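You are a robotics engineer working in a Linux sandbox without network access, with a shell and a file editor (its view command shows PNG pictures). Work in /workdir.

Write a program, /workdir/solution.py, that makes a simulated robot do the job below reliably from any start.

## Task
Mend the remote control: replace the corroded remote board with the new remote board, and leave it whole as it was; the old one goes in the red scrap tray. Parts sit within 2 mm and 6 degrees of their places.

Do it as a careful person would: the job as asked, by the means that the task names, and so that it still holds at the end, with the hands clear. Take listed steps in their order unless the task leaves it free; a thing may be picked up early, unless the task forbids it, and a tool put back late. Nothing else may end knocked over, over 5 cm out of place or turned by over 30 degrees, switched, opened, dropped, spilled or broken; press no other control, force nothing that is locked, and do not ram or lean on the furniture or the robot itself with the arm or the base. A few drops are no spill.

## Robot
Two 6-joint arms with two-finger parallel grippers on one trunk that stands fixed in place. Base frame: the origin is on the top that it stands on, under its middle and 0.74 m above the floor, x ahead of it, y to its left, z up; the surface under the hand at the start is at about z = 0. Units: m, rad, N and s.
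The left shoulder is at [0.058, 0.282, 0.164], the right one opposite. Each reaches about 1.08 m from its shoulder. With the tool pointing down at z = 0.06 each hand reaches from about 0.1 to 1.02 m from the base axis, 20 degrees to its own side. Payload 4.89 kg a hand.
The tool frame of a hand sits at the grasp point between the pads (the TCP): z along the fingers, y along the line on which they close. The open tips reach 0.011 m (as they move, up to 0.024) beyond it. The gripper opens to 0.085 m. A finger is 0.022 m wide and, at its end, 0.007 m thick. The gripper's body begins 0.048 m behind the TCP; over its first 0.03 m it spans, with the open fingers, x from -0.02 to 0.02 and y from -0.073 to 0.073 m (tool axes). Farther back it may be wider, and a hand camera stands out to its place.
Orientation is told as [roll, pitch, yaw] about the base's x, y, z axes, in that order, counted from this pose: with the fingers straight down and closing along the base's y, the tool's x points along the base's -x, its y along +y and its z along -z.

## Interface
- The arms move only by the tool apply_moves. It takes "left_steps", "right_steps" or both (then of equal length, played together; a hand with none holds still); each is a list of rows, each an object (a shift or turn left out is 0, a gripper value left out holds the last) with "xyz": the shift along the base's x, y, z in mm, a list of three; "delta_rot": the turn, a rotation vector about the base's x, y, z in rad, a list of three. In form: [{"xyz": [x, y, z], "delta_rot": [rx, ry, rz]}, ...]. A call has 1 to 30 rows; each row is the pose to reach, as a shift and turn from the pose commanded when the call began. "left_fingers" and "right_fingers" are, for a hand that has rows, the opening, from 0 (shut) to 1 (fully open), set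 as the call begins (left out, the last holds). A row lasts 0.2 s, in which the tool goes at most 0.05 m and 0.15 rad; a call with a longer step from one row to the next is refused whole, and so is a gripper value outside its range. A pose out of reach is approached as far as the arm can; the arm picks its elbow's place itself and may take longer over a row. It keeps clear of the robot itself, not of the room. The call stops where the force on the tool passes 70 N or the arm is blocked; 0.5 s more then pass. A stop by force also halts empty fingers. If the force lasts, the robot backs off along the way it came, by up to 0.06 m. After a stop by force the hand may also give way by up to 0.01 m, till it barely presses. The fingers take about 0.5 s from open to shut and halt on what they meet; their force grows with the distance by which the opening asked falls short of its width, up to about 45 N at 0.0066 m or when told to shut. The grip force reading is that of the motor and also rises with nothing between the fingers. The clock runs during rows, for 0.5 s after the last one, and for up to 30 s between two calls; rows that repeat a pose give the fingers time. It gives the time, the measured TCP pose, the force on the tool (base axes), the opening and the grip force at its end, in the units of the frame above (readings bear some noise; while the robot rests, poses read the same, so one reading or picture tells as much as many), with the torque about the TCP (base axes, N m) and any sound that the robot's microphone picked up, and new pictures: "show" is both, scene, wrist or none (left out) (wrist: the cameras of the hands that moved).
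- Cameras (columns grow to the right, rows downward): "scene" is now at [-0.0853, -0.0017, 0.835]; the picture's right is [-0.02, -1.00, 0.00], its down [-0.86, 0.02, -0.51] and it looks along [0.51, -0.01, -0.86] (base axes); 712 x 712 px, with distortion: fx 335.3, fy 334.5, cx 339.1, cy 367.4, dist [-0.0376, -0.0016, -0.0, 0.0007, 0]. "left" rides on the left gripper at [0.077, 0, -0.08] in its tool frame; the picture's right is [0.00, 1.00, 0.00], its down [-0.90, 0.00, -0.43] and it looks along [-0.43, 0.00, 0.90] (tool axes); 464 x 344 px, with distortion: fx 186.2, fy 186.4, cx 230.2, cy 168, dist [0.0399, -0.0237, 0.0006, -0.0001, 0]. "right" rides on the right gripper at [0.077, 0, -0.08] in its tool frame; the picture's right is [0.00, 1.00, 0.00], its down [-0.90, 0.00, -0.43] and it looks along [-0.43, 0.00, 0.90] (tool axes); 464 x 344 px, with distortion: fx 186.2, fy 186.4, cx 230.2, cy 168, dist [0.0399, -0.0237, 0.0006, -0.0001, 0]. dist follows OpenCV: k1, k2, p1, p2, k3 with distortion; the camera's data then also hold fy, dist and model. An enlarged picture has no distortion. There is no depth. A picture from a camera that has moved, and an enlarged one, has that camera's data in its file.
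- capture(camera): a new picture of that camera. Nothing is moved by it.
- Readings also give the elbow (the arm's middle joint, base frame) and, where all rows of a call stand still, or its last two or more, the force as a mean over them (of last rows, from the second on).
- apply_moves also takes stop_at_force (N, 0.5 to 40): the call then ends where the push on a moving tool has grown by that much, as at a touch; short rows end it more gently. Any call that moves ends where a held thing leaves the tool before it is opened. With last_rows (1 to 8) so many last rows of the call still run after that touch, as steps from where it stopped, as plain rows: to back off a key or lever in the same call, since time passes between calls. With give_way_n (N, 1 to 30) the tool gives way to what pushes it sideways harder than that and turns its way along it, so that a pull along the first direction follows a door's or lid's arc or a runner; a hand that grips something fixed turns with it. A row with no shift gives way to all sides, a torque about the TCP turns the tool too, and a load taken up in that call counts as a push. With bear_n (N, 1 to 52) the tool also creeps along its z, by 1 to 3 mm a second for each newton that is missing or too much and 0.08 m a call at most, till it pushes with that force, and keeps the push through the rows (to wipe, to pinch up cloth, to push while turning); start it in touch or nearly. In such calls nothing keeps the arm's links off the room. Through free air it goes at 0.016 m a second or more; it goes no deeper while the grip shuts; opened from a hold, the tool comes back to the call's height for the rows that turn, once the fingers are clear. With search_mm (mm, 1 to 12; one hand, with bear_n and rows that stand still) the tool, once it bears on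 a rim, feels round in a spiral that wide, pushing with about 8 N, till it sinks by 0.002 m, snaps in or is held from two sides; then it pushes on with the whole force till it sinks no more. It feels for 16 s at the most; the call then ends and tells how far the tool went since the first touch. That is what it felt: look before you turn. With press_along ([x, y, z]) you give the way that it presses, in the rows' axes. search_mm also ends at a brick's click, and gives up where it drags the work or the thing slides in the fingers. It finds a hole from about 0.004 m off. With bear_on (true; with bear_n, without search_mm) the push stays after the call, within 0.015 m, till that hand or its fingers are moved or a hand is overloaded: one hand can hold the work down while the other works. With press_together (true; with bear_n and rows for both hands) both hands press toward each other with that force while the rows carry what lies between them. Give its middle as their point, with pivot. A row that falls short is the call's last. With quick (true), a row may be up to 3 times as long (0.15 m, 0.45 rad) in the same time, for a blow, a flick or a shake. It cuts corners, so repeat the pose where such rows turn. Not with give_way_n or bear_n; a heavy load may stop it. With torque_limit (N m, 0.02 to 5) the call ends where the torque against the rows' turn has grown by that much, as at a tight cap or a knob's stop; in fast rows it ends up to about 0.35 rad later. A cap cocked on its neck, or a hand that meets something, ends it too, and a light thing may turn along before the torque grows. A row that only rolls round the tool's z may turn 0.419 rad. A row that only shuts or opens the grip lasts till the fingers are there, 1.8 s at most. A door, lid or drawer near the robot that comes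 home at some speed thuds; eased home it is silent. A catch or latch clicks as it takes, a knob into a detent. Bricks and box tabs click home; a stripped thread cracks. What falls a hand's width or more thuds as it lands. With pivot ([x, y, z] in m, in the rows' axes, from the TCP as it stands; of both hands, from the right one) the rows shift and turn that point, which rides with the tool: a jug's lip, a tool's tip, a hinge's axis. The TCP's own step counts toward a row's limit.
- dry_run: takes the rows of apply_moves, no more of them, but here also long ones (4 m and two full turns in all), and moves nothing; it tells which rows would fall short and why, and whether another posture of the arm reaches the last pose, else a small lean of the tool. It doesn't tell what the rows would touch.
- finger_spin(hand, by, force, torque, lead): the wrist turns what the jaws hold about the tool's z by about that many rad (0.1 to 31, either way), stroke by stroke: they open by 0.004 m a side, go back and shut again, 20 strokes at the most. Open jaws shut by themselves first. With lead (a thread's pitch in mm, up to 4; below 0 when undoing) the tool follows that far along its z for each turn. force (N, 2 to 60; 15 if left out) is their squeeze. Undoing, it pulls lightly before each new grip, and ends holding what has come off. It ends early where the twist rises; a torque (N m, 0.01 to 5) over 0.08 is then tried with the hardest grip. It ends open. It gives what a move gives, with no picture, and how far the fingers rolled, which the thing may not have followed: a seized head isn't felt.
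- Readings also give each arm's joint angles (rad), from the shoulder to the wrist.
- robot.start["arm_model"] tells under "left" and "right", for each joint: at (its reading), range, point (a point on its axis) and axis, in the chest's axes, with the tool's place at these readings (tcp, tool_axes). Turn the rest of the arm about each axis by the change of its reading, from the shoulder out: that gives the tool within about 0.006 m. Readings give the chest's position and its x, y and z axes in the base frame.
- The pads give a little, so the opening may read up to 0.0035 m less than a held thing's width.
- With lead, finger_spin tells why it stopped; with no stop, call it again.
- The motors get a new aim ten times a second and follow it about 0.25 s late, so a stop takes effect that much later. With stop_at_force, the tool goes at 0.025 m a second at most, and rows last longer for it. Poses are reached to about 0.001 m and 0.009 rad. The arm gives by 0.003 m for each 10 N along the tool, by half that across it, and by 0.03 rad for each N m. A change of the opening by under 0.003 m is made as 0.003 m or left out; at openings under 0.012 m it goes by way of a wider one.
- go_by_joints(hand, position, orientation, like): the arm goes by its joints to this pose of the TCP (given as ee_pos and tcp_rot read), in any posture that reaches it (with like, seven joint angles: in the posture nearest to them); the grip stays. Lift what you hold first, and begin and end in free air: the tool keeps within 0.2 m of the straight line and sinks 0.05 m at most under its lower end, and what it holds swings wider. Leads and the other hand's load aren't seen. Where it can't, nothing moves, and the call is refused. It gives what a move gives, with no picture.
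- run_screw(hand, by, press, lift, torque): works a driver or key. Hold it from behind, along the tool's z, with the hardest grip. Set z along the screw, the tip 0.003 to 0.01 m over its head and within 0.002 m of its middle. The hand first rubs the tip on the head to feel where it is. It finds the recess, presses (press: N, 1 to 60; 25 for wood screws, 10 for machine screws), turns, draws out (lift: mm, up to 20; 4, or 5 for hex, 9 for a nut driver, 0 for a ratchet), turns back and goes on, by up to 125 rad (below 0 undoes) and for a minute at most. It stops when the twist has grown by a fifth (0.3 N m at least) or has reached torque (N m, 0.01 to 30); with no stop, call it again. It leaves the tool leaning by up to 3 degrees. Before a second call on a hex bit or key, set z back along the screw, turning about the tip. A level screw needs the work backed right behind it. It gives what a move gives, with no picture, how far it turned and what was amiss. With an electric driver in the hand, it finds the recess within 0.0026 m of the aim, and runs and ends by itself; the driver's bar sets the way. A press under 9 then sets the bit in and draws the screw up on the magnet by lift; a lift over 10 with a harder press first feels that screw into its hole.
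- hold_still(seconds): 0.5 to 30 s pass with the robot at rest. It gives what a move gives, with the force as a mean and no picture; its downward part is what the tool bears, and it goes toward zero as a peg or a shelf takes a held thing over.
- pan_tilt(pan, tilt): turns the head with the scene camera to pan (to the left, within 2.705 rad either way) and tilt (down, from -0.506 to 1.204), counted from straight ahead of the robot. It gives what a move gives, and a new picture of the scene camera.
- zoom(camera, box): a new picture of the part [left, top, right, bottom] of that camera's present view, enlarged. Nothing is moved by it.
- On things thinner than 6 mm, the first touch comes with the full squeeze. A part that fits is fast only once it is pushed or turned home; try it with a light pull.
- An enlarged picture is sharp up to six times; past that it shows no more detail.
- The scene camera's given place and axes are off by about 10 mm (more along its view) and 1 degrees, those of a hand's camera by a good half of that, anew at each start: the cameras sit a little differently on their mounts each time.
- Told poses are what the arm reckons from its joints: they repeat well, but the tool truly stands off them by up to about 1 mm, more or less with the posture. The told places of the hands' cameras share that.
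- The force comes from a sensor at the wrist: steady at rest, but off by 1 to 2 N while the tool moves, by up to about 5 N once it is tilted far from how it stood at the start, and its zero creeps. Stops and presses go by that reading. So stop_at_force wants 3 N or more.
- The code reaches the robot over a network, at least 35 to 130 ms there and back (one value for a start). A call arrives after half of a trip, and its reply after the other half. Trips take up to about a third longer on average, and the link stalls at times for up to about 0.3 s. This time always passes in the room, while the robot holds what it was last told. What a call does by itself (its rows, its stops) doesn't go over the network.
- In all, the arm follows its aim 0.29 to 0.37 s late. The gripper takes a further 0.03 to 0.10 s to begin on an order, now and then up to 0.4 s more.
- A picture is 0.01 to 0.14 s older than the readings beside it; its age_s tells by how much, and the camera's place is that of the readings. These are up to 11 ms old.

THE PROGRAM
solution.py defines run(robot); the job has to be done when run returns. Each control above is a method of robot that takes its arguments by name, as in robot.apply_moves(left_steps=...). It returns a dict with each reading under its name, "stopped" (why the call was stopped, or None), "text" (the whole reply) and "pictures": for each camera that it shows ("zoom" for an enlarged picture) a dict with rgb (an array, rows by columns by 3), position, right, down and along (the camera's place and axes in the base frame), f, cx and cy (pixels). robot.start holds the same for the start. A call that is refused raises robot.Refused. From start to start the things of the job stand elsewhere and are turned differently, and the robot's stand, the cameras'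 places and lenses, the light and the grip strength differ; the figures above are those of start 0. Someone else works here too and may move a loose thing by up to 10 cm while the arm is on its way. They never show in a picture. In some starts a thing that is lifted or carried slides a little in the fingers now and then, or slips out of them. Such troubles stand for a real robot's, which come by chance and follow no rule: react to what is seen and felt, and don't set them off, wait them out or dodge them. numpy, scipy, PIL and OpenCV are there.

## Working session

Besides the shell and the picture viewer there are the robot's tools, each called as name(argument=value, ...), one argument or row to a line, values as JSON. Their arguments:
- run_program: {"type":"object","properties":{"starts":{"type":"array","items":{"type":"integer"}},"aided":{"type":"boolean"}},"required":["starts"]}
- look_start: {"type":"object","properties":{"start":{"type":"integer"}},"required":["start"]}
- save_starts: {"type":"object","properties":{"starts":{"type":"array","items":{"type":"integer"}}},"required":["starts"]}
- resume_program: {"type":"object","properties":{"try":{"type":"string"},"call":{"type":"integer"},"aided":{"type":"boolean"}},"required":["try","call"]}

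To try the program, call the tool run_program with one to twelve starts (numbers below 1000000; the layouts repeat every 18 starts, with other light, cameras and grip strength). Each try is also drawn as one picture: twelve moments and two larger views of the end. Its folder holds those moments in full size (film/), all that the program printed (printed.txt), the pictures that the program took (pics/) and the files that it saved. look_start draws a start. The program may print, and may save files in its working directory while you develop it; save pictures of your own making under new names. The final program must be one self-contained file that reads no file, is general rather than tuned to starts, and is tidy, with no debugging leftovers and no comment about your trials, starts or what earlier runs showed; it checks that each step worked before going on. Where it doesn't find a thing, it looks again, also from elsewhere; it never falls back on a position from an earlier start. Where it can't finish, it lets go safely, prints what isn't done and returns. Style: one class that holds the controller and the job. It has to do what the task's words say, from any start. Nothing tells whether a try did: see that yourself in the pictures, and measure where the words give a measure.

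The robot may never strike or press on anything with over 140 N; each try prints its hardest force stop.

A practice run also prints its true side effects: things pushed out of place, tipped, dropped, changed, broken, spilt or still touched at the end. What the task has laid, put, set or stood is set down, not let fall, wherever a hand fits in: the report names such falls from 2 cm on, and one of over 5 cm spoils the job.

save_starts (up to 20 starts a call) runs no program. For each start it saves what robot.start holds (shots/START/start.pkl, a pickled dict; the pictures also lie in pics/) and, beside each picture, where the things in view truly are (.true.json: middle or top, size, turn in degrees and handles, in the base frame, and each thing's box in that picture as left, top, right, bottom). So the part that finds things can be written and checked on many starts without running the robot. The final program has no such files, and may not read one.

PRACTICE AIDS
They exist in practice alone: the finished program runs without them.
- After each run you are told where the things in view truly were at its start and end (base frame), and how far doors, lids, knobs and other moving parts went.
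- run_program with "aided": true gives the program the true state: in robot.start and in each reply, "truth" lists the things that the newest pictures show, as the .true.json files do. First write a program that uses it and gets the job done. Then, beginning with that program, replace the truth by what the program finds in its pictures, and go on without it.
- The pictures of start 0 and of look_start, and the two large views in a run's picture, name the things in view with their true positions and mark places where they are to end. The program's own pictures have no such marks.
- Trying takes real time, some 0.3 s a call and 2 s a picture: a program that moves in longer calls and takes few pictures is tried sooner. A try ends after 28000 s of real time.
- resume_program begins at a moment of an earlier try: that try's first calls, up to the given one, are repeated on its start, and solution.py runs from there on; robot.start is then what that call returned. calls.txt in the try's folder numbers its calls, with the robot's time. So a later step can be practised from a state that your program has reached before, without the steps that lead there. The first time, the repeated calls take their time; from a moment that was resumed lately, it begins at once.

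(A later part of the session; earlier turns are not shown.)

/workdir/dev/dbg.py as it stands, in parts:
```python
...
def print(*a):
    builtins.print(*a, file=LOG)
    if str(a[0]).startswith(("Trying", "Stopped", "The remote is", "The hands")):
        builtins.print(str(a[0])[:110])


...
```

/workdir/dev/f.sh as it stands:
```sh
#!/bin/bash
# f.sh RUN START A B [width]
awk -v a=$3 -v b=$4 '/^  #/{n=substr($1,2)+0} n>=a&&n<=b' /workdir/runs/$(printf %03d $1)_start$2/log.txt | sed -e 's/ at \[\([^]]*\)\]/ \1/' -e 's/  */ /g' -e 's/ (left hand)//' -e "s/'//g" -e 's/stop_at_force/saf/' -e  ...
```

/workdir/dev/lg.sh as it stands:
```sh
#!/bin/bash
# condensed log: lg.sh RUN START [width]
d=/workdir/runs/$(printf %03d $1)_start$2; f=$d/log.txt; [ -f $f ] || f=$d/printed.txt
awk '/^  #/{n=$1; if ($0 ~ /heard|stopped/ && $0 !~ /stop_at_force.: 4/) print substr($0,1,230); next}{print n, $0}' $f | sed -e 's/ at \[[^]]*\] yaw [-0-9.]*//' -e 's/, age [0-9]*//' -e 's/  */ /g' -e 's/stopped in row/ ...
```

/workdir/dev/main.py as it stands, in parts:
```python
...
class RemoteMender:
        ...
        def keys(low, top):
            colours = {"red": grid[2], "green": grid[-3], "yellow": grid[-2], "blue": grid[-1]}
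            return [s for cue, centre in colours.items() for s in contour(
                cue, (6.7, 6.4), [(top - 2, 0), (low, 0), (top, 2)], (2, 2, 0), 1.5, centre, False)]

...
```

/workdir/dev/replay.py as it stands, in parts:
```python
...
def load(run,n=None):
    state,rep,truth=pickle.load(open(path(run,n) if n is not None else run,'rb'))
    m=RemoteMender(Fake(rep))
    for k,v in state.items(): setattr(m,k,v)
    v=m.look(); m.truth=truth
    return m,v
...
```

run_program(
  starts=[22,28,34,35,36,37,38,39,40,41,42,43],
  aided=true,
)

```text
start 22: the program ran to its end; ended at 417 s after 258 calls; force stops 0; side effects: none; picture: runs/043_start22/film.png
truly, at the start (base frame, m): remote body middle [0.238, 0.082, 0.02], turned -91.0 degrees; new remote board middle [0.378, -0.075, 0.016], turned -87.0 degrees; rubber keypad middle [0.238, 0.102, 0.032], turned -91.0 degrees; face plate middle [0.238, 0.102, 0.026], turned -91.0 degrees; red scrap tray top [0.291, 0.341, 0.011], turned 93.0 degrees; remote control leaflet middle [0.573, 0.079, 0.133], turned -91.0 degrees; job board middle [0.292, 0.13, 0.008], turned -87.0 degrees; scrap tray middle [0.291, 0.341, 0.016], turned -87.0 degrees; blue t-shirt middle [0.454, 0.751, 0.046], its own corners (two of the hem, then the upper outer ends) [[0.411, 0.653, 0.002], [0.43, 0.685, 0.001], [0.494, 0.655, 0.03], [0.479, 0.655, 0.004]], the middle of its top edge [0.475, 0.81, 0.079], 13% lying open
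truly, at the end (base frame, m): remote body middle [0.24, 0.083, 0.02], turned -91.0 degrees; new remote board middle [0.241, 0.103, 0.026], turned -91.0 degrees; rubber keypad middle [0.24, 0.103, 0.032], turned -91.0 degrees; face plate middle [0.24, 0.103, 0.026], turned -91.0 degrees; corroded remote board middle [0.291, 0.342, 0.012], turned 3.0 degrees; red scrap tray top [0.291, 0.341, 0.011], turned 93.0 degrees; scrap tray middle [0.291, 0.341, 0.016], turned -87.0 degrees; remote control leaflet middle [0.573, 0.079, 0.133], turned -91.0 degrees; blue t-shirt middle [0.454, 0.751, 0.046], its own corners (two of the hem, then the upper outer ends) [[0.411, 0.653, 0.002], [0.43, 0.685, 0.001], [0.494, 0.655, 0.03], [0.479, 0.655, 0.004]], the middle of its top edge [0.475, 0.81, 0.079], 13% lying open
The remote is mended, and the old board is in the scrap tray.

start 28: the program ran to its end; ended at 424 s after 252 calls; force stops 0; side effects: none; picture: runs/043_start28/film.png
truly, at the start (base frame, m): remote body middle [0.328, 0.01, 0.02], turned -87.0 degrees; new remote board middle [0.427, -0.192, 0.016], turned -91.0 degrees; rubber keypad middle [0.327, 0.03, 0.032], turned -87.0 degrees; face plate middle [0.327, 0.03, 0.026], turned -87.0 degrees; red scrap tray top [0.367, 0.228, 0.011], turned 89.0 degrees; remote control leaflet middle [0.616, -0.061, 0.133], turned -90.0 degrees; scrap tray middle [0.367, 0.228, 0.016], turned -91.0 degrees; job board middle [0.354, 0.019, 0.008], turned -91.0 degrees
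truly, at the end (base frame, m): remote body middle [0.329, 0.01, 0.02], turned -87.0 degrees; new remote board middle [0.329, 0.029, 0.026], turned -87.0 degrees; rubber keypad middle [0.329, 0.03, 0.032], turned -87.0 degrees; face plate middle [0.328, 0.03, 0.026], turned -87.0 degrees; corroded remote board middle [0.367, 0.227, 0.012], turned -1.0 degrees; red scrap tray top [0.367, 0.228, 0.011], turned 89.0 degrees; blue t-shirt middle [0.504, 0.651, 0.046], its own corners (two of the hem, then the upper outer ends) [[0.461, 0.553, 0.002], [0.48, 0.585, 0.001], [0.544, 0.555, 0.03], [0.529, 0.555, 0.004]], the middle of its top edge [0.525, 0.71, 0.079], 13% lying open; scrap tray middle [0.367, 0.228, 0.016], turned -91.0 degrees
The remote is mended, and the old board is in the scrap tray.

start 34: the program ran to its end; ended at 428 s after 250 calls; force stops 0; side effects: none; picture: runs/043_start34/film.png
truly, at the start (base frame, m): remote body middle [0.313, 0.115, 0.02], turned -62.0 degrees; new remote board middle [0.346, -0.143, 0.016], turned -92.0 degrees; rubber keypad middle [0.304, 0.133, 0.032], turned -62.0 degrees; face plate middle [0.304, 0.133, 0.026], turned -62.0 degrees; red scrap tray top [0.292, 0.278, 0.011], turned 88.0 degrees; remote control leaflet middle [0.556, -0.015, 0.133], turned -87.0 degrees; blue t-shirt middle [0.454, 0.701, 0.046], its own corners (two of the hem, then the upper outer ends) [[0.411, 0.603, 0.002], [0.43, 0.635, 0.001], [0.494, 0.605, 0.03], [0.479, 0.605, 0.004]], the middle of its top edge [0.475, 0.76, 0.079], 13% lying open; scrap tray middle [0.292, 0.278, 0.016], turned -92.0 degrees; job board middle [0.277, 0.068, 0.008], turned -92.0 degrees
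truly, at the end (base frame, m): remote body middle [0.313, 0.114, 0.02], turned -62.0 degrees; new remote board middle [0.304, 0.132, 0.026], turned -62.0 degrees; rubber keypad middle [0.304, 0.132, 0.032], turned -62.0 degrees; face plate middle [0.303, 0.132, 0.026], turned -62.0 degrees; corroded remote board middle [0.292, 0.278, 0.012], turned -1.0 degrees; red scrap tray top [0.292, 0.278, 0.011], turned 88.0 degrees; blue t-shirt middle [0.454, 0.701, 0.046], its own corners (two of the hem, then the upper outer ends) [[0.411, 0.603, 0.002], [0.43, 0.635, 0.001], [0.494, 0.605, 0.03], [0.479, 0.605, 0.004]], the middle of its top edge [0.475, 0.76, 0.079], 13% lying open; scrap tray middle [0.292, 0.278, 0.016], turned -92.0 degrees
The remote is mended, and the old board is in the scrap tray.

start 35: the program ran to its end; ended at 426 s after 271 calls; force stops 0; side effects: none; picture: runs/043_start35/film.png
truly, at the start (base frame, m): remote body middle [0.329, -0.027, 0.02], turned -79.0 degrees; new remote board middle [0.437, -0.195, 0.016], turned -88.0 degrees; rubber keypad middle [0.325, -0.008, 0.032], turned -79.0 degrees; face plate middle [0.325, -0.008, 0.026], turned -79.0 degrees; red scrap tray top [0.356, 0.222, 0.011], turned 92.0 degrees; remote control leaflet middle [0.603, 0.001, 0.133], turned -89.0 degrees; scrap tray middle [0.356, 0.222, 0.016], turned -88.0 degrees; job board middle [0.354, 0.012, 0.008], turned -88.0 degrees
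truly, at the end (base frame, m): remote body middle [0.327, -0.028, 0.02], turned -79.0 degrees; new remote board middle [0.323, -0.009, 0.026], turned -79.0 degrees; rubber keypad middle [0.323, -0.009, 0.032], turned -79.0 degrees; face plate middle [0.323, -0.008, 0.026], turned -79.0 degrees; corroded remote board middle [0.357, 0.222, 0.012], turned 3.0 degrees; red scrap tray top [0.356, 0.222, 0.011], turned 92.0 degrees; blue t-shirt middle [0.504, 0.651, 0.046], its own corners (two of the hem, then the upper outer ends) [[0.461, 0.553, 0.002], [0.48, 0.585, 0.001], [0.544, 0.555, 0.03], [0.529, 0.555, 0.004]], the middle of its top edge [0.525, 0.71, 0.079], 13% lying open; scrap tray middle [0.356, 0.222, 0.016], turned -88.0 degrees
The remote is mended, and the old board is in the scrap tray.

start 36: the program ran to its end; ended at 415 s after 266 calls; force stops 0; side effects: none; picture: runs/043_start36/film.png
truly, at the start (base frame, m): remote body middle [0.224, 0.053, 0.02], turned -93.0 degrees; new remote board middle [0.362, -0.109, 0.016], turned -91.0 degrees; rubber keypad middle [0.225, 0.073, 0.032], turned -93.0 degrees; face plate middle [0.225, 0.073, 0.026], turned -93.0 degrees; red scrap tray top [0.335, 0.116, 0.011], turned -8.0 degrees; remote control leaflet middle [0.573, 0.038, 0.133], turned -91.0 degrees; blue t-shirt middle [0.454, 0.701, 0.046], its own corners (two of the hem, then the upper outer ends) [[0.411, 0.603, 0.002], [0.43, 0.635, 0.001], [0.494, 0.605, 0.03], [0.479, 0.605, 0.004]], the middle of its top edge [0.475, 0.76, 0.079], 13% lying open
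truly, at the end (base frame, m): remote body middle [0.224, 0.054, 0.02], turned -93.0 degrees; new remote board middle [0.225, 0.073, 0.026], turned -93.0 degrees; rubber keypad middle [0.225, 0.073, 0.032], turned -93.0 degrees; face plate middle [0.225, 0.074, 0.026], turned -93.0 degrees; corroded remote board middle [0.335, 0.117, 0.012], turned -97.0 degrees; red scrap tray top [0.335, 0.116, 0.011], turned -8.0 degrees; blue t-shirt middle [0.454, 0.701, 0.046], its own corners (two of the hem, then the upper outer ends) [[0.411, 0.603, 0.002], [0.43, 0.635, 0.001], [0.494, 0.605, 0.03], [0.479, 0.605, 0.004]], the middle of its top edge [0.475, 0.76, 0.079], 13% lying open
The remote is mended, and the old board is in the scrap tray.

start 37: the program ran to its end; ended at 510 s after 294 calls; force stops 0; side effects: none; picture: runs/043_start37/film.png
truly, at the start (base frame, m): remote body middle [0.338, 0.059, 0.02], turned -130.0 degrees; new remote board middle [0.386, -0.205, 0.016], turned -98.0 degrees; rubber keypad middle [0.351, 0.074, 0.032], turned -130.0 degrees; face plate middle [0.351, 0.074, 0.026], turned -130.0 degrees; red scrap tray top [0.381, 0.22, 0.011], turned 82.0 degrees; remote control leaflet middle [0.625, 0.015, 0.133], turned -90.0 degrees; scrap tray middle [0.381, 0.22, 0.016], turned -98.0 degrees; job board middle [0.341, 0.014, 0.008], turned -98.0 degrees
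truly, at the end (base frame, m): remote body middle [0.338, 0.059, 0.02], turned -130.0 degrees; new remote board middle [0.351, 0.074, 0.026], turned -130.0 degrees; rubber keypad middle [0.351, 0.074, 0.032], turned -130.0 degrees; face plate middle [0.351, 0.074, 0.026], turned -130.0 degrees; corroded remote board middle [0.381, 0.22, 0.012], turned -8.0 degrees; red scrap tray top [0.381, 0.22, 0.011], turned 82.0 degrees; blue t-shirt middle [0.504, 0.651, 0.046], its own corners (two of the hem, then the upper outer ends) [[0.461, 0.553, 0.002], [0.48, 0.585, 0.001], [0.544, 0.555, 0.03], [0.529, 0.555, 0.004]], the middle of its top edge [0.525, 0.71, 0.079], 13% lying open; scrap tray middle [0.381, 0.22, 0.016], turned -98.0 degrees
Trying again to take the keypad out: the keypad slipped out of the fingers.
Trying again to take the keypad out: stopped in row 5 (left hand): the force on the tool changed by as much as
Trying again to take the keypad out: the hand met something on its way.
The remote is mended, and the old board is in the scrap tray.

start 38: the program ran to its end; ended at 430 s after 268 calls; force stops 0; side effects: none; picture: runs/043_start38/film.png
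truly, at the start (base frame, m): remote body middle [0.237, 0.111, 0.02], turned -45.0 degrees; new remote board middle [0.338, -0.135, 0.016], turned -87.0 degrees; rubber keypad middle [0.223, 0.126, 0.032], turned -45.0 degrees; face plate middle [0.223, 0.126, 0.026], turned -45.0 degrees; red scrap tray top [0.252, 0.281, 0.011], turned 93.0 degrees; remote control leaflet middle [0.516, 0.052, 0.133], turned -88.0 degrees; blue t-shirt middle [0.404, 0.701, 0.046], its own corners (two of the hem, then the upper outer ends) [[0.361, 0.603, 0.002], [0.38, 0.635, 0.001], [0.444, 0.605, 0.03], [0.429, 0.605, 0.004]], the middle of its top edge [0.425, 0.76, 0.079], 13% lying open; job board middle [0.253, 0.071, 0.008], turned -87.0 degrees; scrap tray middle [0.252, 0.281, 0.016], turned -87.0 degrees
truly, at the end (base frame, m): remote body middle [0.237, 0.112, 0.02], turned -45.0 degrees; new remote board middle [0.223, 0.127, 0.026], turned -45.0 degrees; rubber keypad middle [0.223, 0.127, 0.032], turned -45.0 degrees; face plate middle [0.223, 0.127, 0.026], turned -45.0 degrees; corroded remote board middle [0.253, 0.281, 0.012], turned 3.0 degrees; red scrap tray top [0.252, 0.281, 0.011], turned 93.0 degrees; blue t-shirt middle [0.404, 0.701, 0.046], its own corners (two of the hem, then the upper outer ends) [[0.361, 0.603, 0.002], [0.38, 0.635, 0.001], [0.444, 0.605, 0.03], [0.429, 0.605, 0.004]], the middle of its top edge [0.425, 0.76, 0.079], 13% lying open; scrap tray middle [0.252, 0.281, 0.016], turned -87.0 degrees; remote control leaflet middle [0.516, 0.052, 0.133], turned -88.0 degrees
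Trying again to put the old board in the scrap tray: the hand cannot reach there.
The remote is mended, and the old board is in the scrap tray.

start 39: the program ran to its end; ended at 421 s after 272 calls; force stops 0; side effects: none; picture: runs/043_start39/film.png
truly, at the start (base frame, m): remote body middle [0.297, -0.049, 0.02], turned -70.0 degrees; new remote board middle [0.428, -0.211, 0.016], turned -88.0 degrees; rubber keypad middle [0.29, -0.03, 0.032], turned -70.0 degrees; face plate middle [0.29, -0.03, 0.026], turned -70.0 degrees; red scrap tray top [0.345, 0.205, 0.011], turned 92.0 degrees; remote control leaflet middle [0.608, 0.041, 0.133], turned -91.0 degrees; scrap tray middle [0.345, 0.205, 0.016], turned -88.0 degrees; job board middle [0.344, -0.005, 0.008], turned -88.0 degrees
truly, at the end (base frame, m): remote body middle [0.297, -0.05, 0.02], turned -71.0 degrees; new remote board middle [0.291, -0.031, 0.026], turned -71.0 degrees; rubber keypad middle [0.29, -0.031, 0.032], turned -71.0 degrees; face plate middle [0.29, -0.031, 0.026], turned -71.0 degrees; corroded remote board middle [0.346, 0.205, 0.012], turned 3.0 degrees; red scrap tray top [0.345, 0.205, 0.011], turned 92.0 degrees; blue t-shirt middle [0.504, 0.651, 0.046], its own corners (two of the hem, then the upper outer ends) [[0.461, 0.553, 0.002], [0.48, 0.585, 0.001], [0.544, 0.555, 0.03], [0.529, 0.555, 0.004]], the middle of its top edge [0.525, 0.71, 0.079], 13% lying open; scrap tray middle [0.345, 0.205, 0.016], turned -88.0 degrees
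The remote is mended, and the old board is in the scrap tray.

start 40: the program ran to its end; ended at 464 s after 273 calls; force stops 0; side effects: none; picture: runs/043_start40/film.png
truly, at the start (base frame, m): remote body middle [0.238, 0.082, 0.02], turned -91.0 degrees; new remote board middle [0.378, -0.075, 0.016], turned -87.0 degrees; rubber keypad middle [0.238, 0.102, 0.032], turned -91.0 degrees; face plate middle [0.238, 0.102, 0.026], turned -91.0 degrees; red scrap tray top [0.291, 0.341, 0.011], turned 93.0 degrees; remote control leaflet middle [0.573, 0.079, 0.133], turned -91.0 degrees; blue t-shirt middle [0.453, 0.752, 0.046], its own corners (two of the hem, then the upper outer ends) [[0.411, 0.653, 0.002], [0.429, 0.685, 0.001], [0.493, 0.655, 0.03], [0.479, 0.655, 0.004]], the middle of its top edge [0.475, 0.81, 0.079], 13% lying open; job board middle [0.292, 0.131, 0.008], turned -87.0 degrees
truly, at the end (base frame, m): remote body middle [0.239, 0.083, 0.02], turned -91.0 degrees; new remote board middle [0.239, 0.103, 0.026], turned -91.0 degrees; rubber keypad middle [0.239, 0.102, 0.032], turned -91.0 degrees; face plate middle [0.239, 0.103, 0.026], turned -91.0 degrees; corroded remote board middle [0.291, 0.34, 0.012], turned 4.0 degrees; red scrap tray top [0.291, 0.341, 0.011], turned 93.0 degrees; scrap tray middle [0.291, 0.341, 0.016], turned -87.0 degrees; remote control leaflet middle [0.573, 0.079, 0.133], turned -91.0 degrees; blue t-shirt middle [0.453, 0.752, 0.046], its own corners (two of the hem, then the upper outer ends) [[0.411, 0.653, 0.002], [0.429, 0.685, 0.001], [0.493, 0.655, 0.03], [0.479, 0.655, 0.004]], the middle of its top edge [0.475, 0.81, 0.079], 13% lying open
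Trying again to snap the face plate on: the face plate stopped short of its seat.
The remote is mended, and the old board is in the scrap tray.

start 41: the program ran to its end; ended at 407 s after 246 calls; force stops 0; side effects: none; picture: runs/043_start41/film.png
truly, at the start (base frame, m): remote body middle [0.317, 0.098, 0.02], turned -82.0 degrees; new remote board middle [0.383, -0.136, 0.016], turned -89.0 degrees; rubber keypad middle [0.314, 0.118, 0.032], turned -82.0 degrees; face plate middle [0.314, 0.118, 0.026], turned -82.0 degrees; red scrap tray top [0.308, 0.282, 0.011], turned 91.0 degrees; remote control leaflet middle [0.548, 0.092, 0.133], turned -91.0 degrees; blue t-shirt middle [0.453, 0.702, 0.046], its own corners (two of the hem, then the upper outer ends) [[0.411, 0.603, 0.002], [0.429, 0.635, 0.001], [0.493, 0.605, 0.03], [0.479, 0.605, 0.004]], the middle of its top edge [0.475, 0.76, 0.079], 13% lying open; job board middle [0.303, 0.072, 0.008], turned -89.0 degrees; scrap tray middle [0.308, 0.282, 0.016], turned -89.0 degrees
truly, at the end (base frame, m): remote body middle [0.319, 0.099, 0.02], turned -83.0 degrees; new remote board middle [0.317, 0.118, 0.026], turned -83.0 degrees; rubber keypad middle [0.317, 0.118, 0.032], turned -83.0 degrees; face plate middle [0.317, 0.118, 0.026], turned -83.0 degrees; corroded remote board middle [0.309, 0.282, 0.012], turned 2.0 degrees; red scrap tray top [0.308, 0.282, 0.011], turned 91.0 degrees; scrap tray middle [0.308, 0.282, 0.016], turned -89.0 degrees; blue t-shirt middle [0.453, 0.702, 0.046], its own corners (two of the hem, then the upper outer ends) [[0.411, 0.603, 0.002], [0.429, 0.635, 0.001], [0.493, 0.605, 0.03], [0.479, 0.605, 0.004]], the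 middle of its top edge [0.475, 0.76, 0.079], 13% lying open; remote control leaflet middle [0.548, 0.092, 0.133], turned -91.0 degrees
The remote is mended, and the old board is in the scrap tray.

start 42: the program ran to its end; ended at 413 s after 274 calls; force stops 0; side effects: none; picture: runs/043_start42/film.png
truly, at the start (base frame, m): remote body middle [0.332, -0.004, 0.02], turned -103.0 degrees; new remote board middle [0.406, -0.196, 0.016], turned -90.0 degrees; rubber keypad middle [0.337, 0.016, 0.032], turned -103.0 degrees; face plate middle [0.337, 0.016, 0.026], turned -103.0 degrees; red scrap tray top [0.342, 0.224, 0.011], turned 90.0 degrees; remote control leaflet middle [0.598, 0.077, 0.133], turned -85.0 degrees; scrap tray middle [0.342, 0.224, 0.016], turned -90.0 degrees; job board middle [0.332, 0.014, 0.008], turned -90.0 degrees; blue t-shirt middle [0.504, 0.651, 0.046], its own corners (two of the hem, then the upper outer ends) [[0.461, 0.553, 0.002], [0.48, 0.585, 0.001], [0.544, 0.555, 0.03], [0.529, 0.555, 0.004]], the middle of its top edge [0.525, 0.71, 0.079], 13% lying open
truly, at the end (base frame, m): remote body middle [0.332, -0.004, 0.02], turned -103.0 degrees; new remote board middle [0.337, 0.015, 0.026], turned -103.0 degrees; rubber keypad middle [0.337, 0.016, 0.032], turned -103.0 degrees; face plate middle [0.337, 0.016, 0.026], turned -103.0 degrees; corroded remote board middle [0.342, 0.223, 0.012], turned 0.0 degrees; red scrap tray top [0.342, 0.224, 0.011], turned 90.0 degrees; blue t-shirt middle [0.504, 0.651, 0.046], its own corners (two of the hem, then the upper outer ends) [[0.461, 0.553, 0.002], [0.48, 0.585, 0.001], [0.544, 0.555, 0.03], [0.529, 0.555, 0.004]], the middle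 of its top edge [0.525, 0.71, 0.079], 13% lying open; scrap tray middle [0.342, 0.224, 0.016], turned -90.0 degrees; remote control leaflet middle [0.598, 0.077, 0.133], turned -85.0 degrees
The remote is mended, and the old board is in the scrap tray.

start 43: the program ran to its end; ended at 458 s after 274 calls; force stops 0; side effects: none; picture: runs/043_start43/film.png
truly, at the start (base frame, m): remote body middle [0.284, 0.037, 0.02], turned -124.0 degrees; new remote board middle [0.364, -0.142, 0.016], turned -92.0 degrees; rubber keypad middle [0.295, 0.054, 0.032], turned -124.0 degrees; face plate middle [0.295, 0.054, 0.026], turned -124.0 degrees; red scrap tray top [0.31, 0.28, 0.011], turned 88.0 degrees; remote control leaflet middle [0.544, -0.043, 0.133], turned -92.0 degrees; scrap tray middle [0.31, 0.28, 0.016], turned -92.0 degrees; job board middle [0.295, 0.07, 0.008], turned -92.0 degrees
truly, at the end (base frame, m): remote body middle [0.283, 0.038, 0.02], turned -124.0 degrees; new remote board middle [0.295, 0.055, 0.026], turned -124.0 degrees; rubber keypad middle [0.294, 0.055, 0.032], turned -124.0 degrees; face plate middle [0.294, 0.055, 0.026], turned -124.0 degrees; corroded remote board middle [0.31, 0.279, 0.012], turned -2.0 degrees; red scrap tray top [0.31, 0.28, 0.011], turned 88.0 degrees; scrap tray middle [0.31, 0.28, 0.016], turned -92.0 degrees; blue t-shirt middle [0.454, 0.701, 0.046], its own corners (two of the hem, then the upper outer ends) [[0.411, 0.603, 0.002], [0.43, 0.635, 0.001], [0.494, 0.605, 0.03], [0.479, 0.605, 0.004]], the middle of its top edge [0.475, 0.76, 0.079], 13% lying open
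Trying again to fit the keypad: the keypad slipped out of the fingers.
The remote is mended, and the old board is in the scrap tray.
```

```bash
cd /workdir; grep -n "Trying" runs/043_start*/log.txt | cut -c1-120; for s in 37 38 40 43; do echo "--- $s"; dev/lg.sh 43 $s 150| grep -B7 -A5 "Trying" | head -42; done
```

```text
runs/043_start37/log.txt:122:Trying again to take the keypad out: the keypad slipped out of the fingers.
runs/043_start37/log.txt:135:Trying again to take the keypad out: stopped in row 5 (left hand): the force on the tool ch
runs/043_start37/log.txt:148:Trying again to take the keypad out: the hand met something on its way.
runs/043_start38/log.txt:177:Trying again to put the old board in the scrap tray: the hand cannot reach there.
runs/043_start40/log.txt:313:Trying again to snap the face plate on: the face plate stopped short of its seat.
runs/043_start43/log.txt:253:Trying again to fit the keypad: the keypad slipped out of the fingers.
--- 37
#63 HOLD [ 0.4 -0.8 25.3 -5.7 -4.1 -0.2] face plate tilt 0.5 | ERR xy [-1. 0.3] z 0.6 yaw 0.0 (tilt 1)
#70 ACCEPT [1.0, 0.29, 0.29] face plate tilt 0.7 | ERR xy [-0.9 -0.3] z -0.2 yaw -0.0 (tilt 0)
#70 ===== take the keypad out
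#74 ACCEPT [1.0, 0.24, 0.23] keypad tilt 0.4 | ERR xy [-0.3 -1. ] z 0.1 yaw 0.5 (tilt 0)
#82 ACCEPT [0.97, 0.29, 0.24] keypad tilt 0.4 | ERR xy [-0.6 -1. ] z 0.0 yaw 0.6 (tilt 0)
#88 HOLD [ 7.3 0.1 28.6 -10.1 -14.9 -0.4] keypad tilt 1.1 | ERR xy [ 1. -1.7] z 1.5 yaw -0.4 (tilt 2)
 #90 165s l n16 [0.2919, -0.1847, 0.0766] [-0.01, 0.019, -1.758] F[0.3, 0.2, 0.6] w0.0104 g0.1 [' 14 (left hand): the held thing left the tool; the co
#91 Trying again to take the keypad out: the keypad slipped out of the fingers.
#95 ACCEPT [0.35, 0.23, 0.21, 0.35] keypad tilt 26.8 | ERR xy [ 0.6 -0.7] z 11.0 yaw 0.5 (tilt 31)
#100 ACCEPT [0.74, 0.21, 0.16] keypad tilt 27.8 | ERR xy [ 1.4 -0.6] z 10.2 yaw 0.3 (tilt 31)
 #101 182s l n5 [0.2761, -0.1448, 0.0414] [0.485, -0.005, -1.718] F[1.0, 1.1, -0.5] w0.0392 g0.1 {'stop_at_force': 7} [' 5
#101 Trying again to take the keypad out:  5
#105 ACCEPT [0.32, 0.15, 0.11, 0.34] keypad tilt 29.8 | ERR xy [ 0.8 -0.8] z 10.2 yaw 0.6 (tilt 31)
#112 Trying again to take the keypad out: the hand met something on its way.
#116 ACCEPT [0.35, 0.13, 0.12, 0.32] keypad tilt 30.4 | ERR xy [ 1.1 -0.5] z 9.7 yaw 0.4 (tilt 31)
#123 ACCEPT [0.82, 0.26, 0.2] keypad tilt 30.4 | ERR xy [ 1.3 -0.9] z 10.0 yaw 0.3 (tilt 31)
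#131 HOLD [ -8. -0.1 30.1 -0.6 -15.1 -2.9] keypad tilt 30.4 | ERR xy [ 1.7 -1.4] z 10.1 yaw 0.1 (tilt 32)
#134 HOLD [ -7.6 -0.8 30.4 -2.8 -23.3 -5.1] keypad tilt 0.6 | ERR xy [-1.7 -1.1] z 1.1 yaw -0.0 (tilt 2)
#134 ACCEPT [1.0, 0.45, 0.23] rest 2 tilt 0.0
--- 38
#114 REJECT [0.33, 0.23, 0.0] scrap tray tilt 0.0 | ERR xy [-0.8 0.8] z 0.3 yaw 0.0 (tilt 0)
#118 ACCEPT [0.89, 0.31, 0.3] old board tilt 0.9 | ERR xy [-0.2 0.9] z -0.9 yaw 0.2 (tilt 0)
#123 ACCEPT [0.89, 0.32, 0.27] old board tilt 0.8 | ERR xy [-0.4 1. ] z -0.1 yaw 0.2 (tilt 0)
#127 HOLD [ 0. 0.3 20.1 2.9 -11.6 -2.1] old board tilt 0.6 | ERR xy [-0.2 1.5] z -1.0 yaw 0.3 (tilt 0)
#129 HOLD [-0.6 1. 20.2 8.2 4.3 0.7] old board tilt 0.9 | ERR xy [-0.6 1.3] z -0.3 yaw 0.0 (tilt 0)
#129 ACCEPT [1.0, 0.33, 0.21] scrap tray tilt 0.0 | ERR xy [0.3 1. ] z 0.3 yaw 0.1 (tilt 0)
#132 HOLD [-1. 1. 20.3 11. 8.4 1. ] old board tilt 0.0 | ERR xy [-0.2 1.2] z -0.6 yaw -0.1 (tilt 1)
#133 Trying again to put the old board in the scrap tray: the hand cannot reach there.
#135 HOLD [-0.5 0.9 19.9 8.2 9.4 -0.4] old board tilt 0.2 | ERR xy [-0.3 1.2] z 0.0 yaw 0.0 (tilt 1)
#137 HOLD [-0.6 0.7 20. 10. 3.1 0.9] old board tilt 0.4 | ERR xy [-0.7 1.1] z 0.5 yaw 0.0 (tilt 1)
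#137 ACCEPT [1.0, 1.0, 0.46] scrap tray tilt 0.0 | ERR xy [0.5 0.6] z 0.3 yaw -0.0 (tilt 0)
#140 HOLD [-0.6 0.8 20.2 10.1 7.1 1.6] old board tilt 0.3 | ERR xy [-0.9 1.6] z -0.1 yaw 0.0 (tilt 1)
#151 ACCEPT [0.78, 0.55, 0.54, 0.78] old board tilt 0.3 | ERR xy [-0.3 0.6] z -0.6 yaw 0.2 (tilt 0)
--- 40
#218 ACCEPT [0.95, 0.34, 0.3] body tilt 0.0 | ERR xy [ 0. -0.7] z 0.1 yaw 0.2 (tilt 0)
#222 ACCEPT [1.0, 0.29, 0.29] face plate tilt 0.6 | ERR xy [-0. -0.7] z -0.3 yaw -0.1 (tilt 0)
#227 ACCEPT [0.99, 0.29, 0.29] face plate tilt 0.1 | ERR xy [ 0.1 -0.7] z -0.2 yaw -0.2 (tilt 0)
#231 HOLD [ 0.6 -0.1 24.2 -2.5 0.4 0. ] face plate tilt 0.1 | ERR xy [-0.2 -0.2] z 0.6 yaw -0.2 (tilt 0)
#233 HOLD [ 0.5 -0.1 24.6 2.2 1.5 -0.4] face plate tilt 0.3 | ERR xy [0.4 0.1] z 0.3 yaw 0.4 (tilt 0)
#233 ACCEPT [0.69, 0.13, 0.12] body tilt 0.0 | ERR xy [ 0.1 -0.9] z 0.1 yaw 0.2 (tilt 0)
#236 HOLD [ 0.5 -0.2 24.6 1.3 -0.7 -0.3] face plate tilt 0.3 | ERR xy [0.1 0.2] z 0.3 yaw 0.4 (tilt 0)
#239 Trying again to snap the face plate on: the face plate stopped short of its seat.
#241 HOLD [ 0.5 -0.1 27. -0.5 -2.3 -0.1] face plate tilt 0.2 | ERR xy [-0.4 0.3] z -0.1 yaw 0.4 (tilt 0)
#244 HOLD [ 0.5 -0.3 27.6 -0.2 -2.2 0.6] face plate tilt 0.2 | ERR xy [ 0. -0.7] z -0.5 yaw 0.4 (tilt 0)
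#244 ACCEPT [0.69, 0.36, 0.13] body tilt 0.0 | ERR xy [ 0.3 -0.8] z 0.1 yaw 0.2 (tilt 0)
#247 HOLD [ 0.7 -0. 27.3 1.1 -2.8 -0. ] face plate tilt 0.1 | ERR xy [0.2 0.1] z 0.5 yaw -0.1 (tilt 0)
#255 ACCEPT [0.96, 0.96, 0.25] remote tilt 0.0 | ERR xy [ 0.3 -0.8] z 0.2 yaw 0.1 (tilt 0)
--- 43
#172 ACCEPT [0.98, 0.37, 0.37] body tilt 0.0 | ERR xy [-0.3 -0.2] z 0.2 yaw 0.5 (tilt 0)
#176 ACCEPT [0.97, 0.22, 0.21] keypad tilt 0.7 | ERR xy [0.2 0.2] z 0.4 yaw 0.3 (tilt 0)
#181 ACCEPT [0.96, 0.23, 0.19] keypad tilt 0.5 | ERR xy [0.1 0.1] z 0.6 yaw 0.2 (tilt 0)
#185 HOLD [ 7.3 -0.1 27.4 0.2 -13.7 -0.8] keypad tilt 0.8 | ERR xy [0.3 0.1] z 0.1 yaw 0.3 (tilt 0)
#188 HOLD [ 6.4 0.1 27.6 -0.4 -14.1 -0.9] keypad tilt 0.5 | ERR xy [ 0.2 -0.5] z 1.6 yaw -0.4 (tilt 1)
#188 ACCEPT [0.97, 0.27, 0.24] body tilt 0.0 | ERR xy [-0.3 -0.2] z 0.2 yaw 0.5 (tilt 0)
 #189 325s l n3 [0.2894, 0.0487, 0.0728] [-0.002, 0.014, -2.156] F[-0.9, -0.3, 0.4] w0.0096 g0.1 [' 3 (left hand): the held thing left the tool; the c
#190 Trying again to fit the keypad: the keypad slipped out of the fingers.
#194 ACCEPT [1.0, 0.36, 0.28] body tilt 0.0 | ERR xy [-0.5 -0.2] z 0.2 yaw 0.5 (tilt 0)
#198 ACCEPT [0.21, 0.2, 0.12, 0.21] keypad tilt 2.9 | ERR xy [ 0.1 -1.1] z 4.8 yaw 0.2 (tilt 3)
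#203 ACCEPT [0.79, 0.26, 0.22] keypad tilt 3.2 | ERR xy [ 0.1 -1. ] z 4.8 yaw 0.3 (tilt 3)
#209 HOLD [ 8.7 0.2 26. 8. 19.5 8.2] keypad tilt 2.3 | ERR xy [0.6 0.1] z 7.4 yaw -0.9 (tilt 3)
#211 HOLD [ 7.3 -0.1 29.1 10.8 -2.2 -0.3] keypad tilt 1.3 | ERR xy [-0.9 -0.7] z 2.6 yaw 0.0 (tilt 1)
```

```bash
cd /workdir && dev/f.sh 43 37 83 91 170; echo; dev/f.sh 43 43 182 190 170; echo; dev/f.sh 43 38 130 134 200; echo;  dev/f.sh 43 40 236 242 200; for s in 22 28 34 35 36 37 38 39 40 41 42 43; do dev/lg.sh 43 $s 130 | sed -n '/find the scrap tray/,/take the face/p' | grep -v ==== | cut -c1-110; done
```

```text
 #83 152s l n3 [0.3453 0.0686 0.0527] [0.004 0.003 -2.276] F[0.0 -0.1 0.2] w0.0388 g0.1 {saf: 7} 
 #84 154s l n4 [0.3457 0.0685 0.0533] [0.004 0.003 -2.276] F[0.4 0.0 2.5] w0.0248 g3.5 {left_fingers: 0.287} 
 #85 156s l n3 [0.3452 0.0676 0.0597] [0.004 0.003 -2.276] F[0.1 0.1 0.0] w0.0248 g3.1 
 #86 158s l n4 [0.3453 0.0676 0.0596] [0.004 0.003 -2.276] F[0.3 0.2 0.0] w0.0168 g34.4 {left_fingers: 0.129} 
 #87 159s l n3 [0.345 0.0678 0.071] [0.004 0.003 -2.276] F[0.0 -0.2 0.2] w0.0168 g34.9 
 #88 160s l n1 [0.345 0.0678 0.071] [0.004 0.003 -2.276] F[0.1 -0.1 -0.3] w0.0168 g34.6 {show: wrist} 
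 HOLD [ 7.3 0.1 28.6 -10.1 -14.9 -0.4] keypad 350. 73.3 42.5 yaw -130.4 tilt 1.1 | ERR xy [ 1. -1.7] z 1.5 yaw -0.4 (tilt 2)
 #89 162s l n2 [0.345 0.0681 0.0748] [0.004 0.003 -2.276] F[0.4 0.3 -0.4] w0.0168 g34.8 
 #90 165s l n16 [0.2919 -0.1847 0.0766] [-0.01 0.019 -1.758] F[0.3 0.2 0.6] w0.0104 g0.1 [row 14: the held thing left the tool
 #91 166s l n1 [0.2918 -0.1849 0.0766] [-0.011 0.017 -1.758] F[0.1 0.1 0.1] w0.0104 g0.1 
Trying again to take the keypad out: the keypad slipped out of the fingers.

 #182 312s l n3 [0.2142 -0.1449 0.0408] [0.002 0.0 -1.602] F[-0.8 0.2 0.7] w0.0397 g0.1 {saf: 7} 
 #183 314s l n4 [0.2141 -0.1451 0.0426] [0.004 0.0 -1.602] F[-1.5 0.9 5.6] w0.017 g29.6 {left_fingers: 0.129} 
 #184 315s l n5 [0.2141 -0.1451 0.0695] [0.002 0.0 -1.602] F[-0.9 0.4 -0.5] w0.017 g28.8 
 #185 316s l n1 [0.2141 -0.1452 0.0695] [0.002 0.0 -1.602] F[-1.0 0.3 -0.3] w0.017 g29.0 {show: wrist} 
 HOLD [ 7.3 -0.1 27.4 0.2 -13.7 -0.8] keypad 214.3 -137.9 42.1 yaw -91.7 tilt 0.8 | ERR xy [0.3 0.1] z 0.1 yaw 0.3 (tilt 0)
 #186 318s l n2 [0.214 -0.145 0.0723] [0.002 0.0 -1.602] F[-0.5 0.4 -0.3] w0.017 g29.2 
 #187 322s l n11 [0.2768 0.0291 0.074] [-0.009 0.012 -2.155] F[-1.6 -0.2 0.0] w0.017 g29.1 
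 #188 322s l n1 [0.2766 0.0289 0.0741] [-0.009 0.012 -2.155] F[-1.0 0.2 0.2] w0.017 g30.0 {show: wrist} 
 HOLD [ 6.4 0.1 27.6 -0.4 -14.1 -0.9] keypad 280.2 34.5 46.6 yaw -123.4 tilt 0.5 | ERR xy [ 0.2 -0.5] z 1.6 yaw -0.4 (tilt 1)
 ACCEPT [0.97 0.27 0.24] body 293.8 54.4 7.2 yaw -123.5 tilt 0.0 | ERR xy [-0.3 -0.2] z 0.2 yaw 0.5 (tilt 0)
 #189 325s l n3 [0.2894 0.0487 0.0728] [-0.002 0.014 -2.156] F[-0.9 -0.3 0.4] w0.0096 g0.1 [row 3: the held thing left the tool
 #190 326s l n1 [0.2895 0.0489 0.0727] [-0.002 0.016 -2.156] F[-1.0 0.0 -0.2] w0.0105 g0.0 
Trying again to fit the keypad: the keypad slipped out of the fingers.

 #130 219s l n6 [0.2519 0.2804 0.0687] [0.01 0.0 0.052] F[0.4 -0.1 -0.3] w0.0381 g18.4 
 #131 221s l n4 [0.2517 0.2809 0.0557] [0.011 -0.009 0.052] F[0.4 0.1 -0.2] w0.0381 g18.0 {saf: 7} 
 #132 222s l n1 [0.2517 0.2809 0.0557] [0.011 -0.009 0.052] F[0.5 0.5 0.4] w0.0381 g18.4 {show: wrist} 
 HOLD [-1. 1. 20.3 11. 8.4 1. ] old board 252.8 282.2 35.4 yaw 2.9 tilt 0.0 | ERR xy [-0.2 1.2] z -0.6 yaw -0.1 (tilt 1)
 #133 224s l n7 [0.252 0.2809 0.0432] [0.011 -0.009 0.052] F[0.1 0.2 0.2] w0.0381 g19.1 {saf: 7} 
Trying again to put the old board in the scrap tray: the hand cannot reach there.
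 #134 226s l n5 [0.2511 0.281 0.069] [0.011 -0.009 0.052] F[0.2 0.2 -1.1] w0.0381 g18.5 

 #236 400s l n1 [0.2382 0.1028 0.0619] [0.002 -0.005 -1.581] F[0.0 -0.2 0.5] w0.05 g25.0 {show: wrist} 
 HOLD [ 0.5 -0.2 24.6 1.3 -0.7 -0.3] face plate 238.1 103.2 37.3 yaw -90.6 tilt 0.3 | ERR xy [0.1 0.2] z 0.3 yaw 0.4 (tilt 0)
 #237 402s l n4 [0.2386 0.1026 0.053] [0.002 -0.005 -1.581] F[-0.1 0.3 0.2] w0.05 g24.7 {saf: 7} 
 #238 404s l n3 [0.239 0.1026 0.0493] [0.002 -0.005 -1.581] F[0.1 -0.1 0.6] w0.05 g25.0 {saf: 7} 
 #239 405s l n10 [0.239 0.1028 0.0486] [0.0 -0.002 -1.581] F[0.2 -0.4 1.5] w0.05 g25.1 {saf: 4} [row 5: F
Trying again to snap the face plate on: the face plate stopped short of its seat.
 #240 407s l n4 [0.2387 0.1029 0.0699] [0.002 -0.002 -1.581] F[0.1 -0.2 0.0] w0.05 g25.2 
 #241 408s l n1 [0.2387 0.1029 0.0699] [0.0 -0.002 -1.581] F[-0.2 -0.2 -0.3] w0.05 g25.7 {show: wrist} 
 HOLD [ 0.5 -0.1 27. -0.5 -2.3 -0.1] face plate 238.6 103.3 42.9 yaw -90.6 tilt 0.2 | ERR xy [-0.4 0.3] z -0.1 yaw 0.4 (tilt 0)
 #242 409s l n2 [0.2387 0.1027 0.0725] [0.002 -0.002 -1.581] F[-1.4 -0.7 -0.3] w0.05 g25.0 
#40 ACCEPT [1.0, 0.5, 0.37, 0.26] job board tilt 0.4 | ERR xy [0.2 1.1] z 7.4 yaw 0.4 (tilt 0)
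#42 ACCEPT [1.0, 0.53, 0.45, 0.34] scrap tray tilt 0.7 | ERR xy [-1.4 1. ] z 2.8 yaw 0.0 (tilt 0)
#33 ACCEPT [1.0, 0.52, 0.28, 0.27] job board tilt 0.2 | ERR xy [ 1.2 -1.4] z 5.7 yaw 0.3 (tilt 0)
#35 ACCEPT [0.76, 0.42, 0.42, 0.37] scrap tray tilt 1.4 | ERR xy [-1.3 -0. ] z 0.6 yaw -0.4 (tilt 0)
#35 ACCEPT [1.0, 0.48, 0.33, 0.22] job board tilt 0.4 | ERR xy [ 0. -0.2] z 6.8 yaw 0.6 (tilt 0)
#37 ACCEPT [0.71, 0.56, 0.39, 0.35] scrap tray tilt 1.4 | ERR xy [-0.3 -1.1] z 3.8 yaw 0.1 (tilt 0)
#31 ACCEPT [1.0, 0.52, 0.3, 0.27] job board tilt 0.5 | ERR xy [ 1.2 -0.5] z 7.0 yaw -0.1 (tilt 0)
#33 ACCEPT [0.72, 0.42, 0.42, 0.34] scrap tray tilt 0.8 | ERR xy [-0.1 -1.9] z 4.0 yaw -0.1 (tilt 0)
#36 ACCEPT [1.0, 0.37, 0.24, 0.23] job board tilt 0.4 | ERR xy [-0.3 -0.1] z 6.1 yaw -0.2 (tilt 0)
#38 ACCEPT [1.0, 0.37, 0.31, 0.3] scrap tray tilt 0.7 | ERR xy [-2.1 -1.8] z 5.7 yaw 0.2 (tilt 0)
#34 ACCEPT [1.0, 0.5, 0.29, 0.25] job board tilt 0.2 | ERR xy [ 0.1 -0.8] z 7.1 yaw -0.0 (tilt 0)
#36 ACCEPT [0.63, 0.44, 0.42, 0.42] scrap tray tilt 0.6 | ERR xy [-2. -0.9] z 3.1 yaw -0.4 (tilt 0)
#38 ACCEPT [1.0, 0.48, 0.36, 0.26] job board tilt 0.1 | ERR xy [1.1 0.4] z 6.0 yaw -0.2 (tilt 0)
#40 ACCEPT [0.98, 0.44, 0.35, 0.3] scrap tray tilt 1.7 | ERR xy [1.6 1.4] z 0.5 yaw -0.8 (tilt 0)
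#36 ACCEPT [1.0, 0.52, 0.29, 0.28] job board tilt 0.3 | ERR xy [2.2 0.2] z 5.3 yaw 0.2 (tilt 0)
#38 ACCEPT [1.0, 0.27, 0.25, 0.23] scrap tray tilt 2.2 | ERR xy [1.8 1. ] z 1.6 yaw -0.4 (tilt 0)
#36 ACCEPT [1.0, 0.48, 0.38, 0.26] job board tilt 0.2 | ERR xy [ 0.9 -2.5] z 5.8 yaw 0.1 (tilt 0)
#38 ACCEPT [0.97, 0.44, 0.3, 0.25] scrap tray tilt 1.6 | ERR xy [ 0.1 -1.3] z -0.4 yaw -0.4 (tilt 0)
#36 ACCEPT [1.0, 0.48, 0.35, 0.24] job board tilt 0.4 | ERR xy [2.8 0.8] z 6.7 yaw 0.4 (tilt 0)
#38 ACCEPT [0.9, 0.53, 0.44, 0.44] scrap tray tilt 1.5 | ERR xy [1.9 1.2] z 1.9 yaw 0.1 (tilt 0)
#42 ACCEPT [1.0, 0.52, 0.29, 0.27] job board tilt 0.3 | ERR xy [-0.2 -1.1] z 5.7 yaw 0.1 (tilt 0)
#44 ACCEPT [0.77, 0.42, 0.42, 0.37] scrap tray tilt 1.8 | ERR xy [-1.2 -0.2] z -0.1 yaw -0.5 (tilt 0)
#37 ACCEPT [1.0, 0.46, 0.3, 0.29] job board tilt 0.2 | ERR xy [-0.6 -0.6] z 6.5 yaw 0.6 (tilt 0)
#39 ACCEPT [0.85, 0.4, 0.39, 0.35] scrap tray tilt 1.6 | ERR xy [-0.7 -0.1] z 0.4 yaw 0.3 (tilt 0)
```

```bash
cd /workdir && dev/f.sh 43 38 138 147 200; python3 - <<'EOF'
import pickle
s,rep,t=pickle.load(open('/workdir/runs/043_start38/look132.pkl','rb'))
print([l for l in rep['text'].split('\n') if 'left_joint' in l or 'allow' in l])
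EOF
sed -n 133p runs/043_start38/calls.txt | cut -c1-300
```

```text
 #138 232s l n6 [0.2515 0.2806 0.0685] [0.01 -0.002 0.054] F[-0.1 0.1 -0.3] w0.0381 g18.6 
 #139 234s l n4 [0.2515 0.2806 0.0551] [0.01 -0.002 0.054] F[0.6 0.3 0.3] w0.0381 g18.5 {saf: 7} 
 #140 234s l n1 [0.2515 0.2806 0.0551] [0.01 -0.002 0.054] F[0.7 0.1 0.4] w0.0381 g18.7 {show: wrist} 
 HOLD [-0.6 0.8 20.2 10.1 7.1 1.6] old board 252.1 281.6 34.9 yaw 3.0 tilt 0.3 | ERR xy [-0.9 1.6] z -0.1 yaw 0.0 (tilt 1)
 #141 236s l n7 [0.2516 0.2804 0.0419] [0.01 -0.009 0.054] F[0.1 0.4 0.0] w0.0381 g18.5 {saf: 7} 
 #142 237s l n2 [0.2515 0.2804 0.0419] [0.01 -0.009 0.054] F[0.2 0.2 -0.3] w0.0381 g18.6 
 #143 238s l n2 [0.2515 0.2804 0.0419] [0.01 -0.009 0.054] F[0.3 0.3 -0.1] w0.0381 g18.4 
 #144 239s l n2 [0.2515 0.2804 0.0419] [0.01 -0.009 0.054] F[0.1 0.1 0.0] w0.0381 g18.0 
 #145 240s l n2 [0.2515 0.2804 0.0419] [0.01 -0.009 0.054] F[0.0 0.4 0.1] w0.0381 g19.0 
 #146 242s l n18 [0.2515 0.2804 0.0419] [0.01 -0.009 0.054] F[0.2 0.0 -0.3] w0.0381 g18.8 {saf: 4} 
 #147 243s l n4 [0.2515 0.2804 0.0418] [0.01 -0.009 0.054] F[0.4 0.1 0.2] w0.0459 g0.1 {left_fingers: 0.539} 
['left_joint angles: [0.04, -0.552, 0.0, 2.745, 2.203, 1.581, 0.093]', "left joints allow a turn about the tool's z of: [3.142, -2.967]"]
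133 223.9 s apply_moves
```

```bash
cd /workdir && cat > solution.py <<'EOF'
import numpy as np
def run(robot):
    p=np.array(robot.start["left_ee_pos"])
    f=open("out.txt","w")
    for (x,y,yaw) in [(0.24,0.28,0.05),(0.252,0.28,0.05),(0.262,0.28,0.05),(0.272,0.28,0.05),(0.282,0.28,0.05),(0.252,0.28,0.6),(0.252,0.28,-1.5),(0.23,-0.215,-1.56),(0.23,-0.18,-1.56),(0.2,-0.2,-1.56),(0.26,-0.25,-1.56),(0.16,0.0,-1.56),(0.16,0.15,-1.56),(0.16,0.15,-0.8),(0.2,0.2,-1.56),(0.16,-0.1,-1.56)]:
        rows=[{"xyz":((np.array([x,y,z])-p)*1000).tolist(),"delta_rot":[0,0,yaw]} for z in np.arange(0.12,0.01,-0.005)]
        r=robot.dry_run(left_steps=rows)
        print(x,y,yaw,list(r.keys()) if x==0.24 else '',r["text"][:260],file=f)
EOF
```

```text
(no output)
```

run_program(
  starts=[2],
)

```text
start 2: the program ran to its end; ended at 1 s after 16 calls; force stops 0; side effects: none; picture: runs/044_start2/film.png
truly, at the start (base frame, m): remote body middle [0.237, 0.112, 0.02], turned -45.0 degrees; new remote board middle [0.338, -0.135, 0.016], turned -87.0 degrees; rubber keypad middle [0.223, 0.126, 0.032], turned -45.0 degrees; face plate middle [0.223, 0.126, 0.026], turned -45.0 degrees; red scrap tray top [0.252, 0.281, 0.011], turned 93.0 degrees; remote control leaflet middle [0.516, 0.052, 0.133], turned -88.0 degrees; blue t-shirt middle [0.403, 0.702, 0.046], its own corners (two of the hem, then the upper outer ends) [[0.361, 0.603, 0.002], [0.379, 0.635, 0.001], [0.443, 0.605, 0.03], [0.429, 0.605, 0.004]], the middle of its top edge [0.425, 0.76, 0.079], 13% lying open; job board middle [0.253, 0.071, 0.008], turned -87.0 degrees
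truly, at the end (base frame, m): remote body middle [0.237, 0.112, 0.02], turned -45.0 degrees; new remote board middle [0.338, -0.135, 0.016], turned -87.0 degrees; rubber keypad middle [0.223, 0.126, 0.032], turned -45.0 degrees; face plate middle [0.223, 0.126, 0.026], turned -45.0 degrees; red scrap tray top [0.252, 0.281, 0.011], turned 93.0 degrees; remote control leaflet middle [0.516, 0.052, 0.133], turned -88.0 degrees; blue t-shirt middle [0.403, 0.702, 0.046], its own corners (two of the hem, then the upper outer ends) [[0.361, 0.603, 0.002], [0.379, 0.635, 0.001], [0.443, 0.605, 0.03], [0.429, 0.605, 0.004]], the middle of its top edge [0.425, 0.76, 0.079], 13% lying open; job board middle [0.253, 0.071, 0.008], turned -87.0 degrees
```

```bash
cd /workdir && cat runs/044_start2/out.txt | cut -c1-330
```

```text
0.24 0.28 0.05 ['stopped', 'text', 'left hand would fall short', 'pictures'] left hand would fall short: row 13, 14, 15, 16, 17, 18, 19, 20, 21, 22 (row 13: the arm would meet the robot's body; short by 0.008 m and 0.0 rad; no clear posture reaches the last pose from here; it does with the tool turned by [-0.017, 0.262, 0.0] rad
0.252 0.28 0.05  left hand would fall short: row 18, 19, 20, 21, 22 (row 18: the arm would meet the robot's body; short by 0.005 m and 0.0 rad; no clear posture reaches the last pose from here; it does with the tool turned by [-0.192, 0.175, 0.0] rad about the base axes)
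0.262 0.28 0.05  left hand would fall short: row 20, 21, 22 (row 20: the arm would meet the robot's body; short by 0.007 m and 0.0 rad; no clear posture reaches the last pose from here; it does with the tool turned by [-0.192, 0.175, 0.0] rad about the base axes)
0.272 0.28 0.05  left hand would fall short: row 22 (row 22: the arm would meet the robot's body; short by 0.006 m and 0.0 rad; no clear posture reaches the last pose from here; it does with the tool turned by [-0.192, 0.175, 0.0] rad about the base axes)
0.282 0.28 0.05  every row is in reach
0.252 0.28 0.6  left hand would fall short: row 18, 19, 20, 21, 22 (row 18: the arm would meet the robot's body; short by 0.006 m and 0.0 rad; no clear posture reaches the last pose from here; it does with the tool turned by [-0.14, 0.209, 0.0] rad about the base axes)
0.252 0.28 -1.5  left hand would fall short: row 18, 19, 20, 21, 22 (row 18: the arm would meet the robot's body; short by 0.005 m and 0.0 rad; no clear posture reaches the last pose from here; it does with the tool turned by [-0.017, 0.262, 0.0] rad about the base axes)
0.23 -0.215 -1.56  every row is in reach
0.23 -0.18 -1.56  every row is in reach
0.2 -0.2 -1.56  every row is in reach
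0.26 -0.25 -1.56  every row is in reach
0.16 0.0 -1.56  every row is in reach
0.16 0.15 -1.56  every row is in reach
0.16 0.15 -0.8  every row is in reach
0.2 0.2 -1.56  every row is in reach
0.16 -0.1 -1.56  every row is in reach
```

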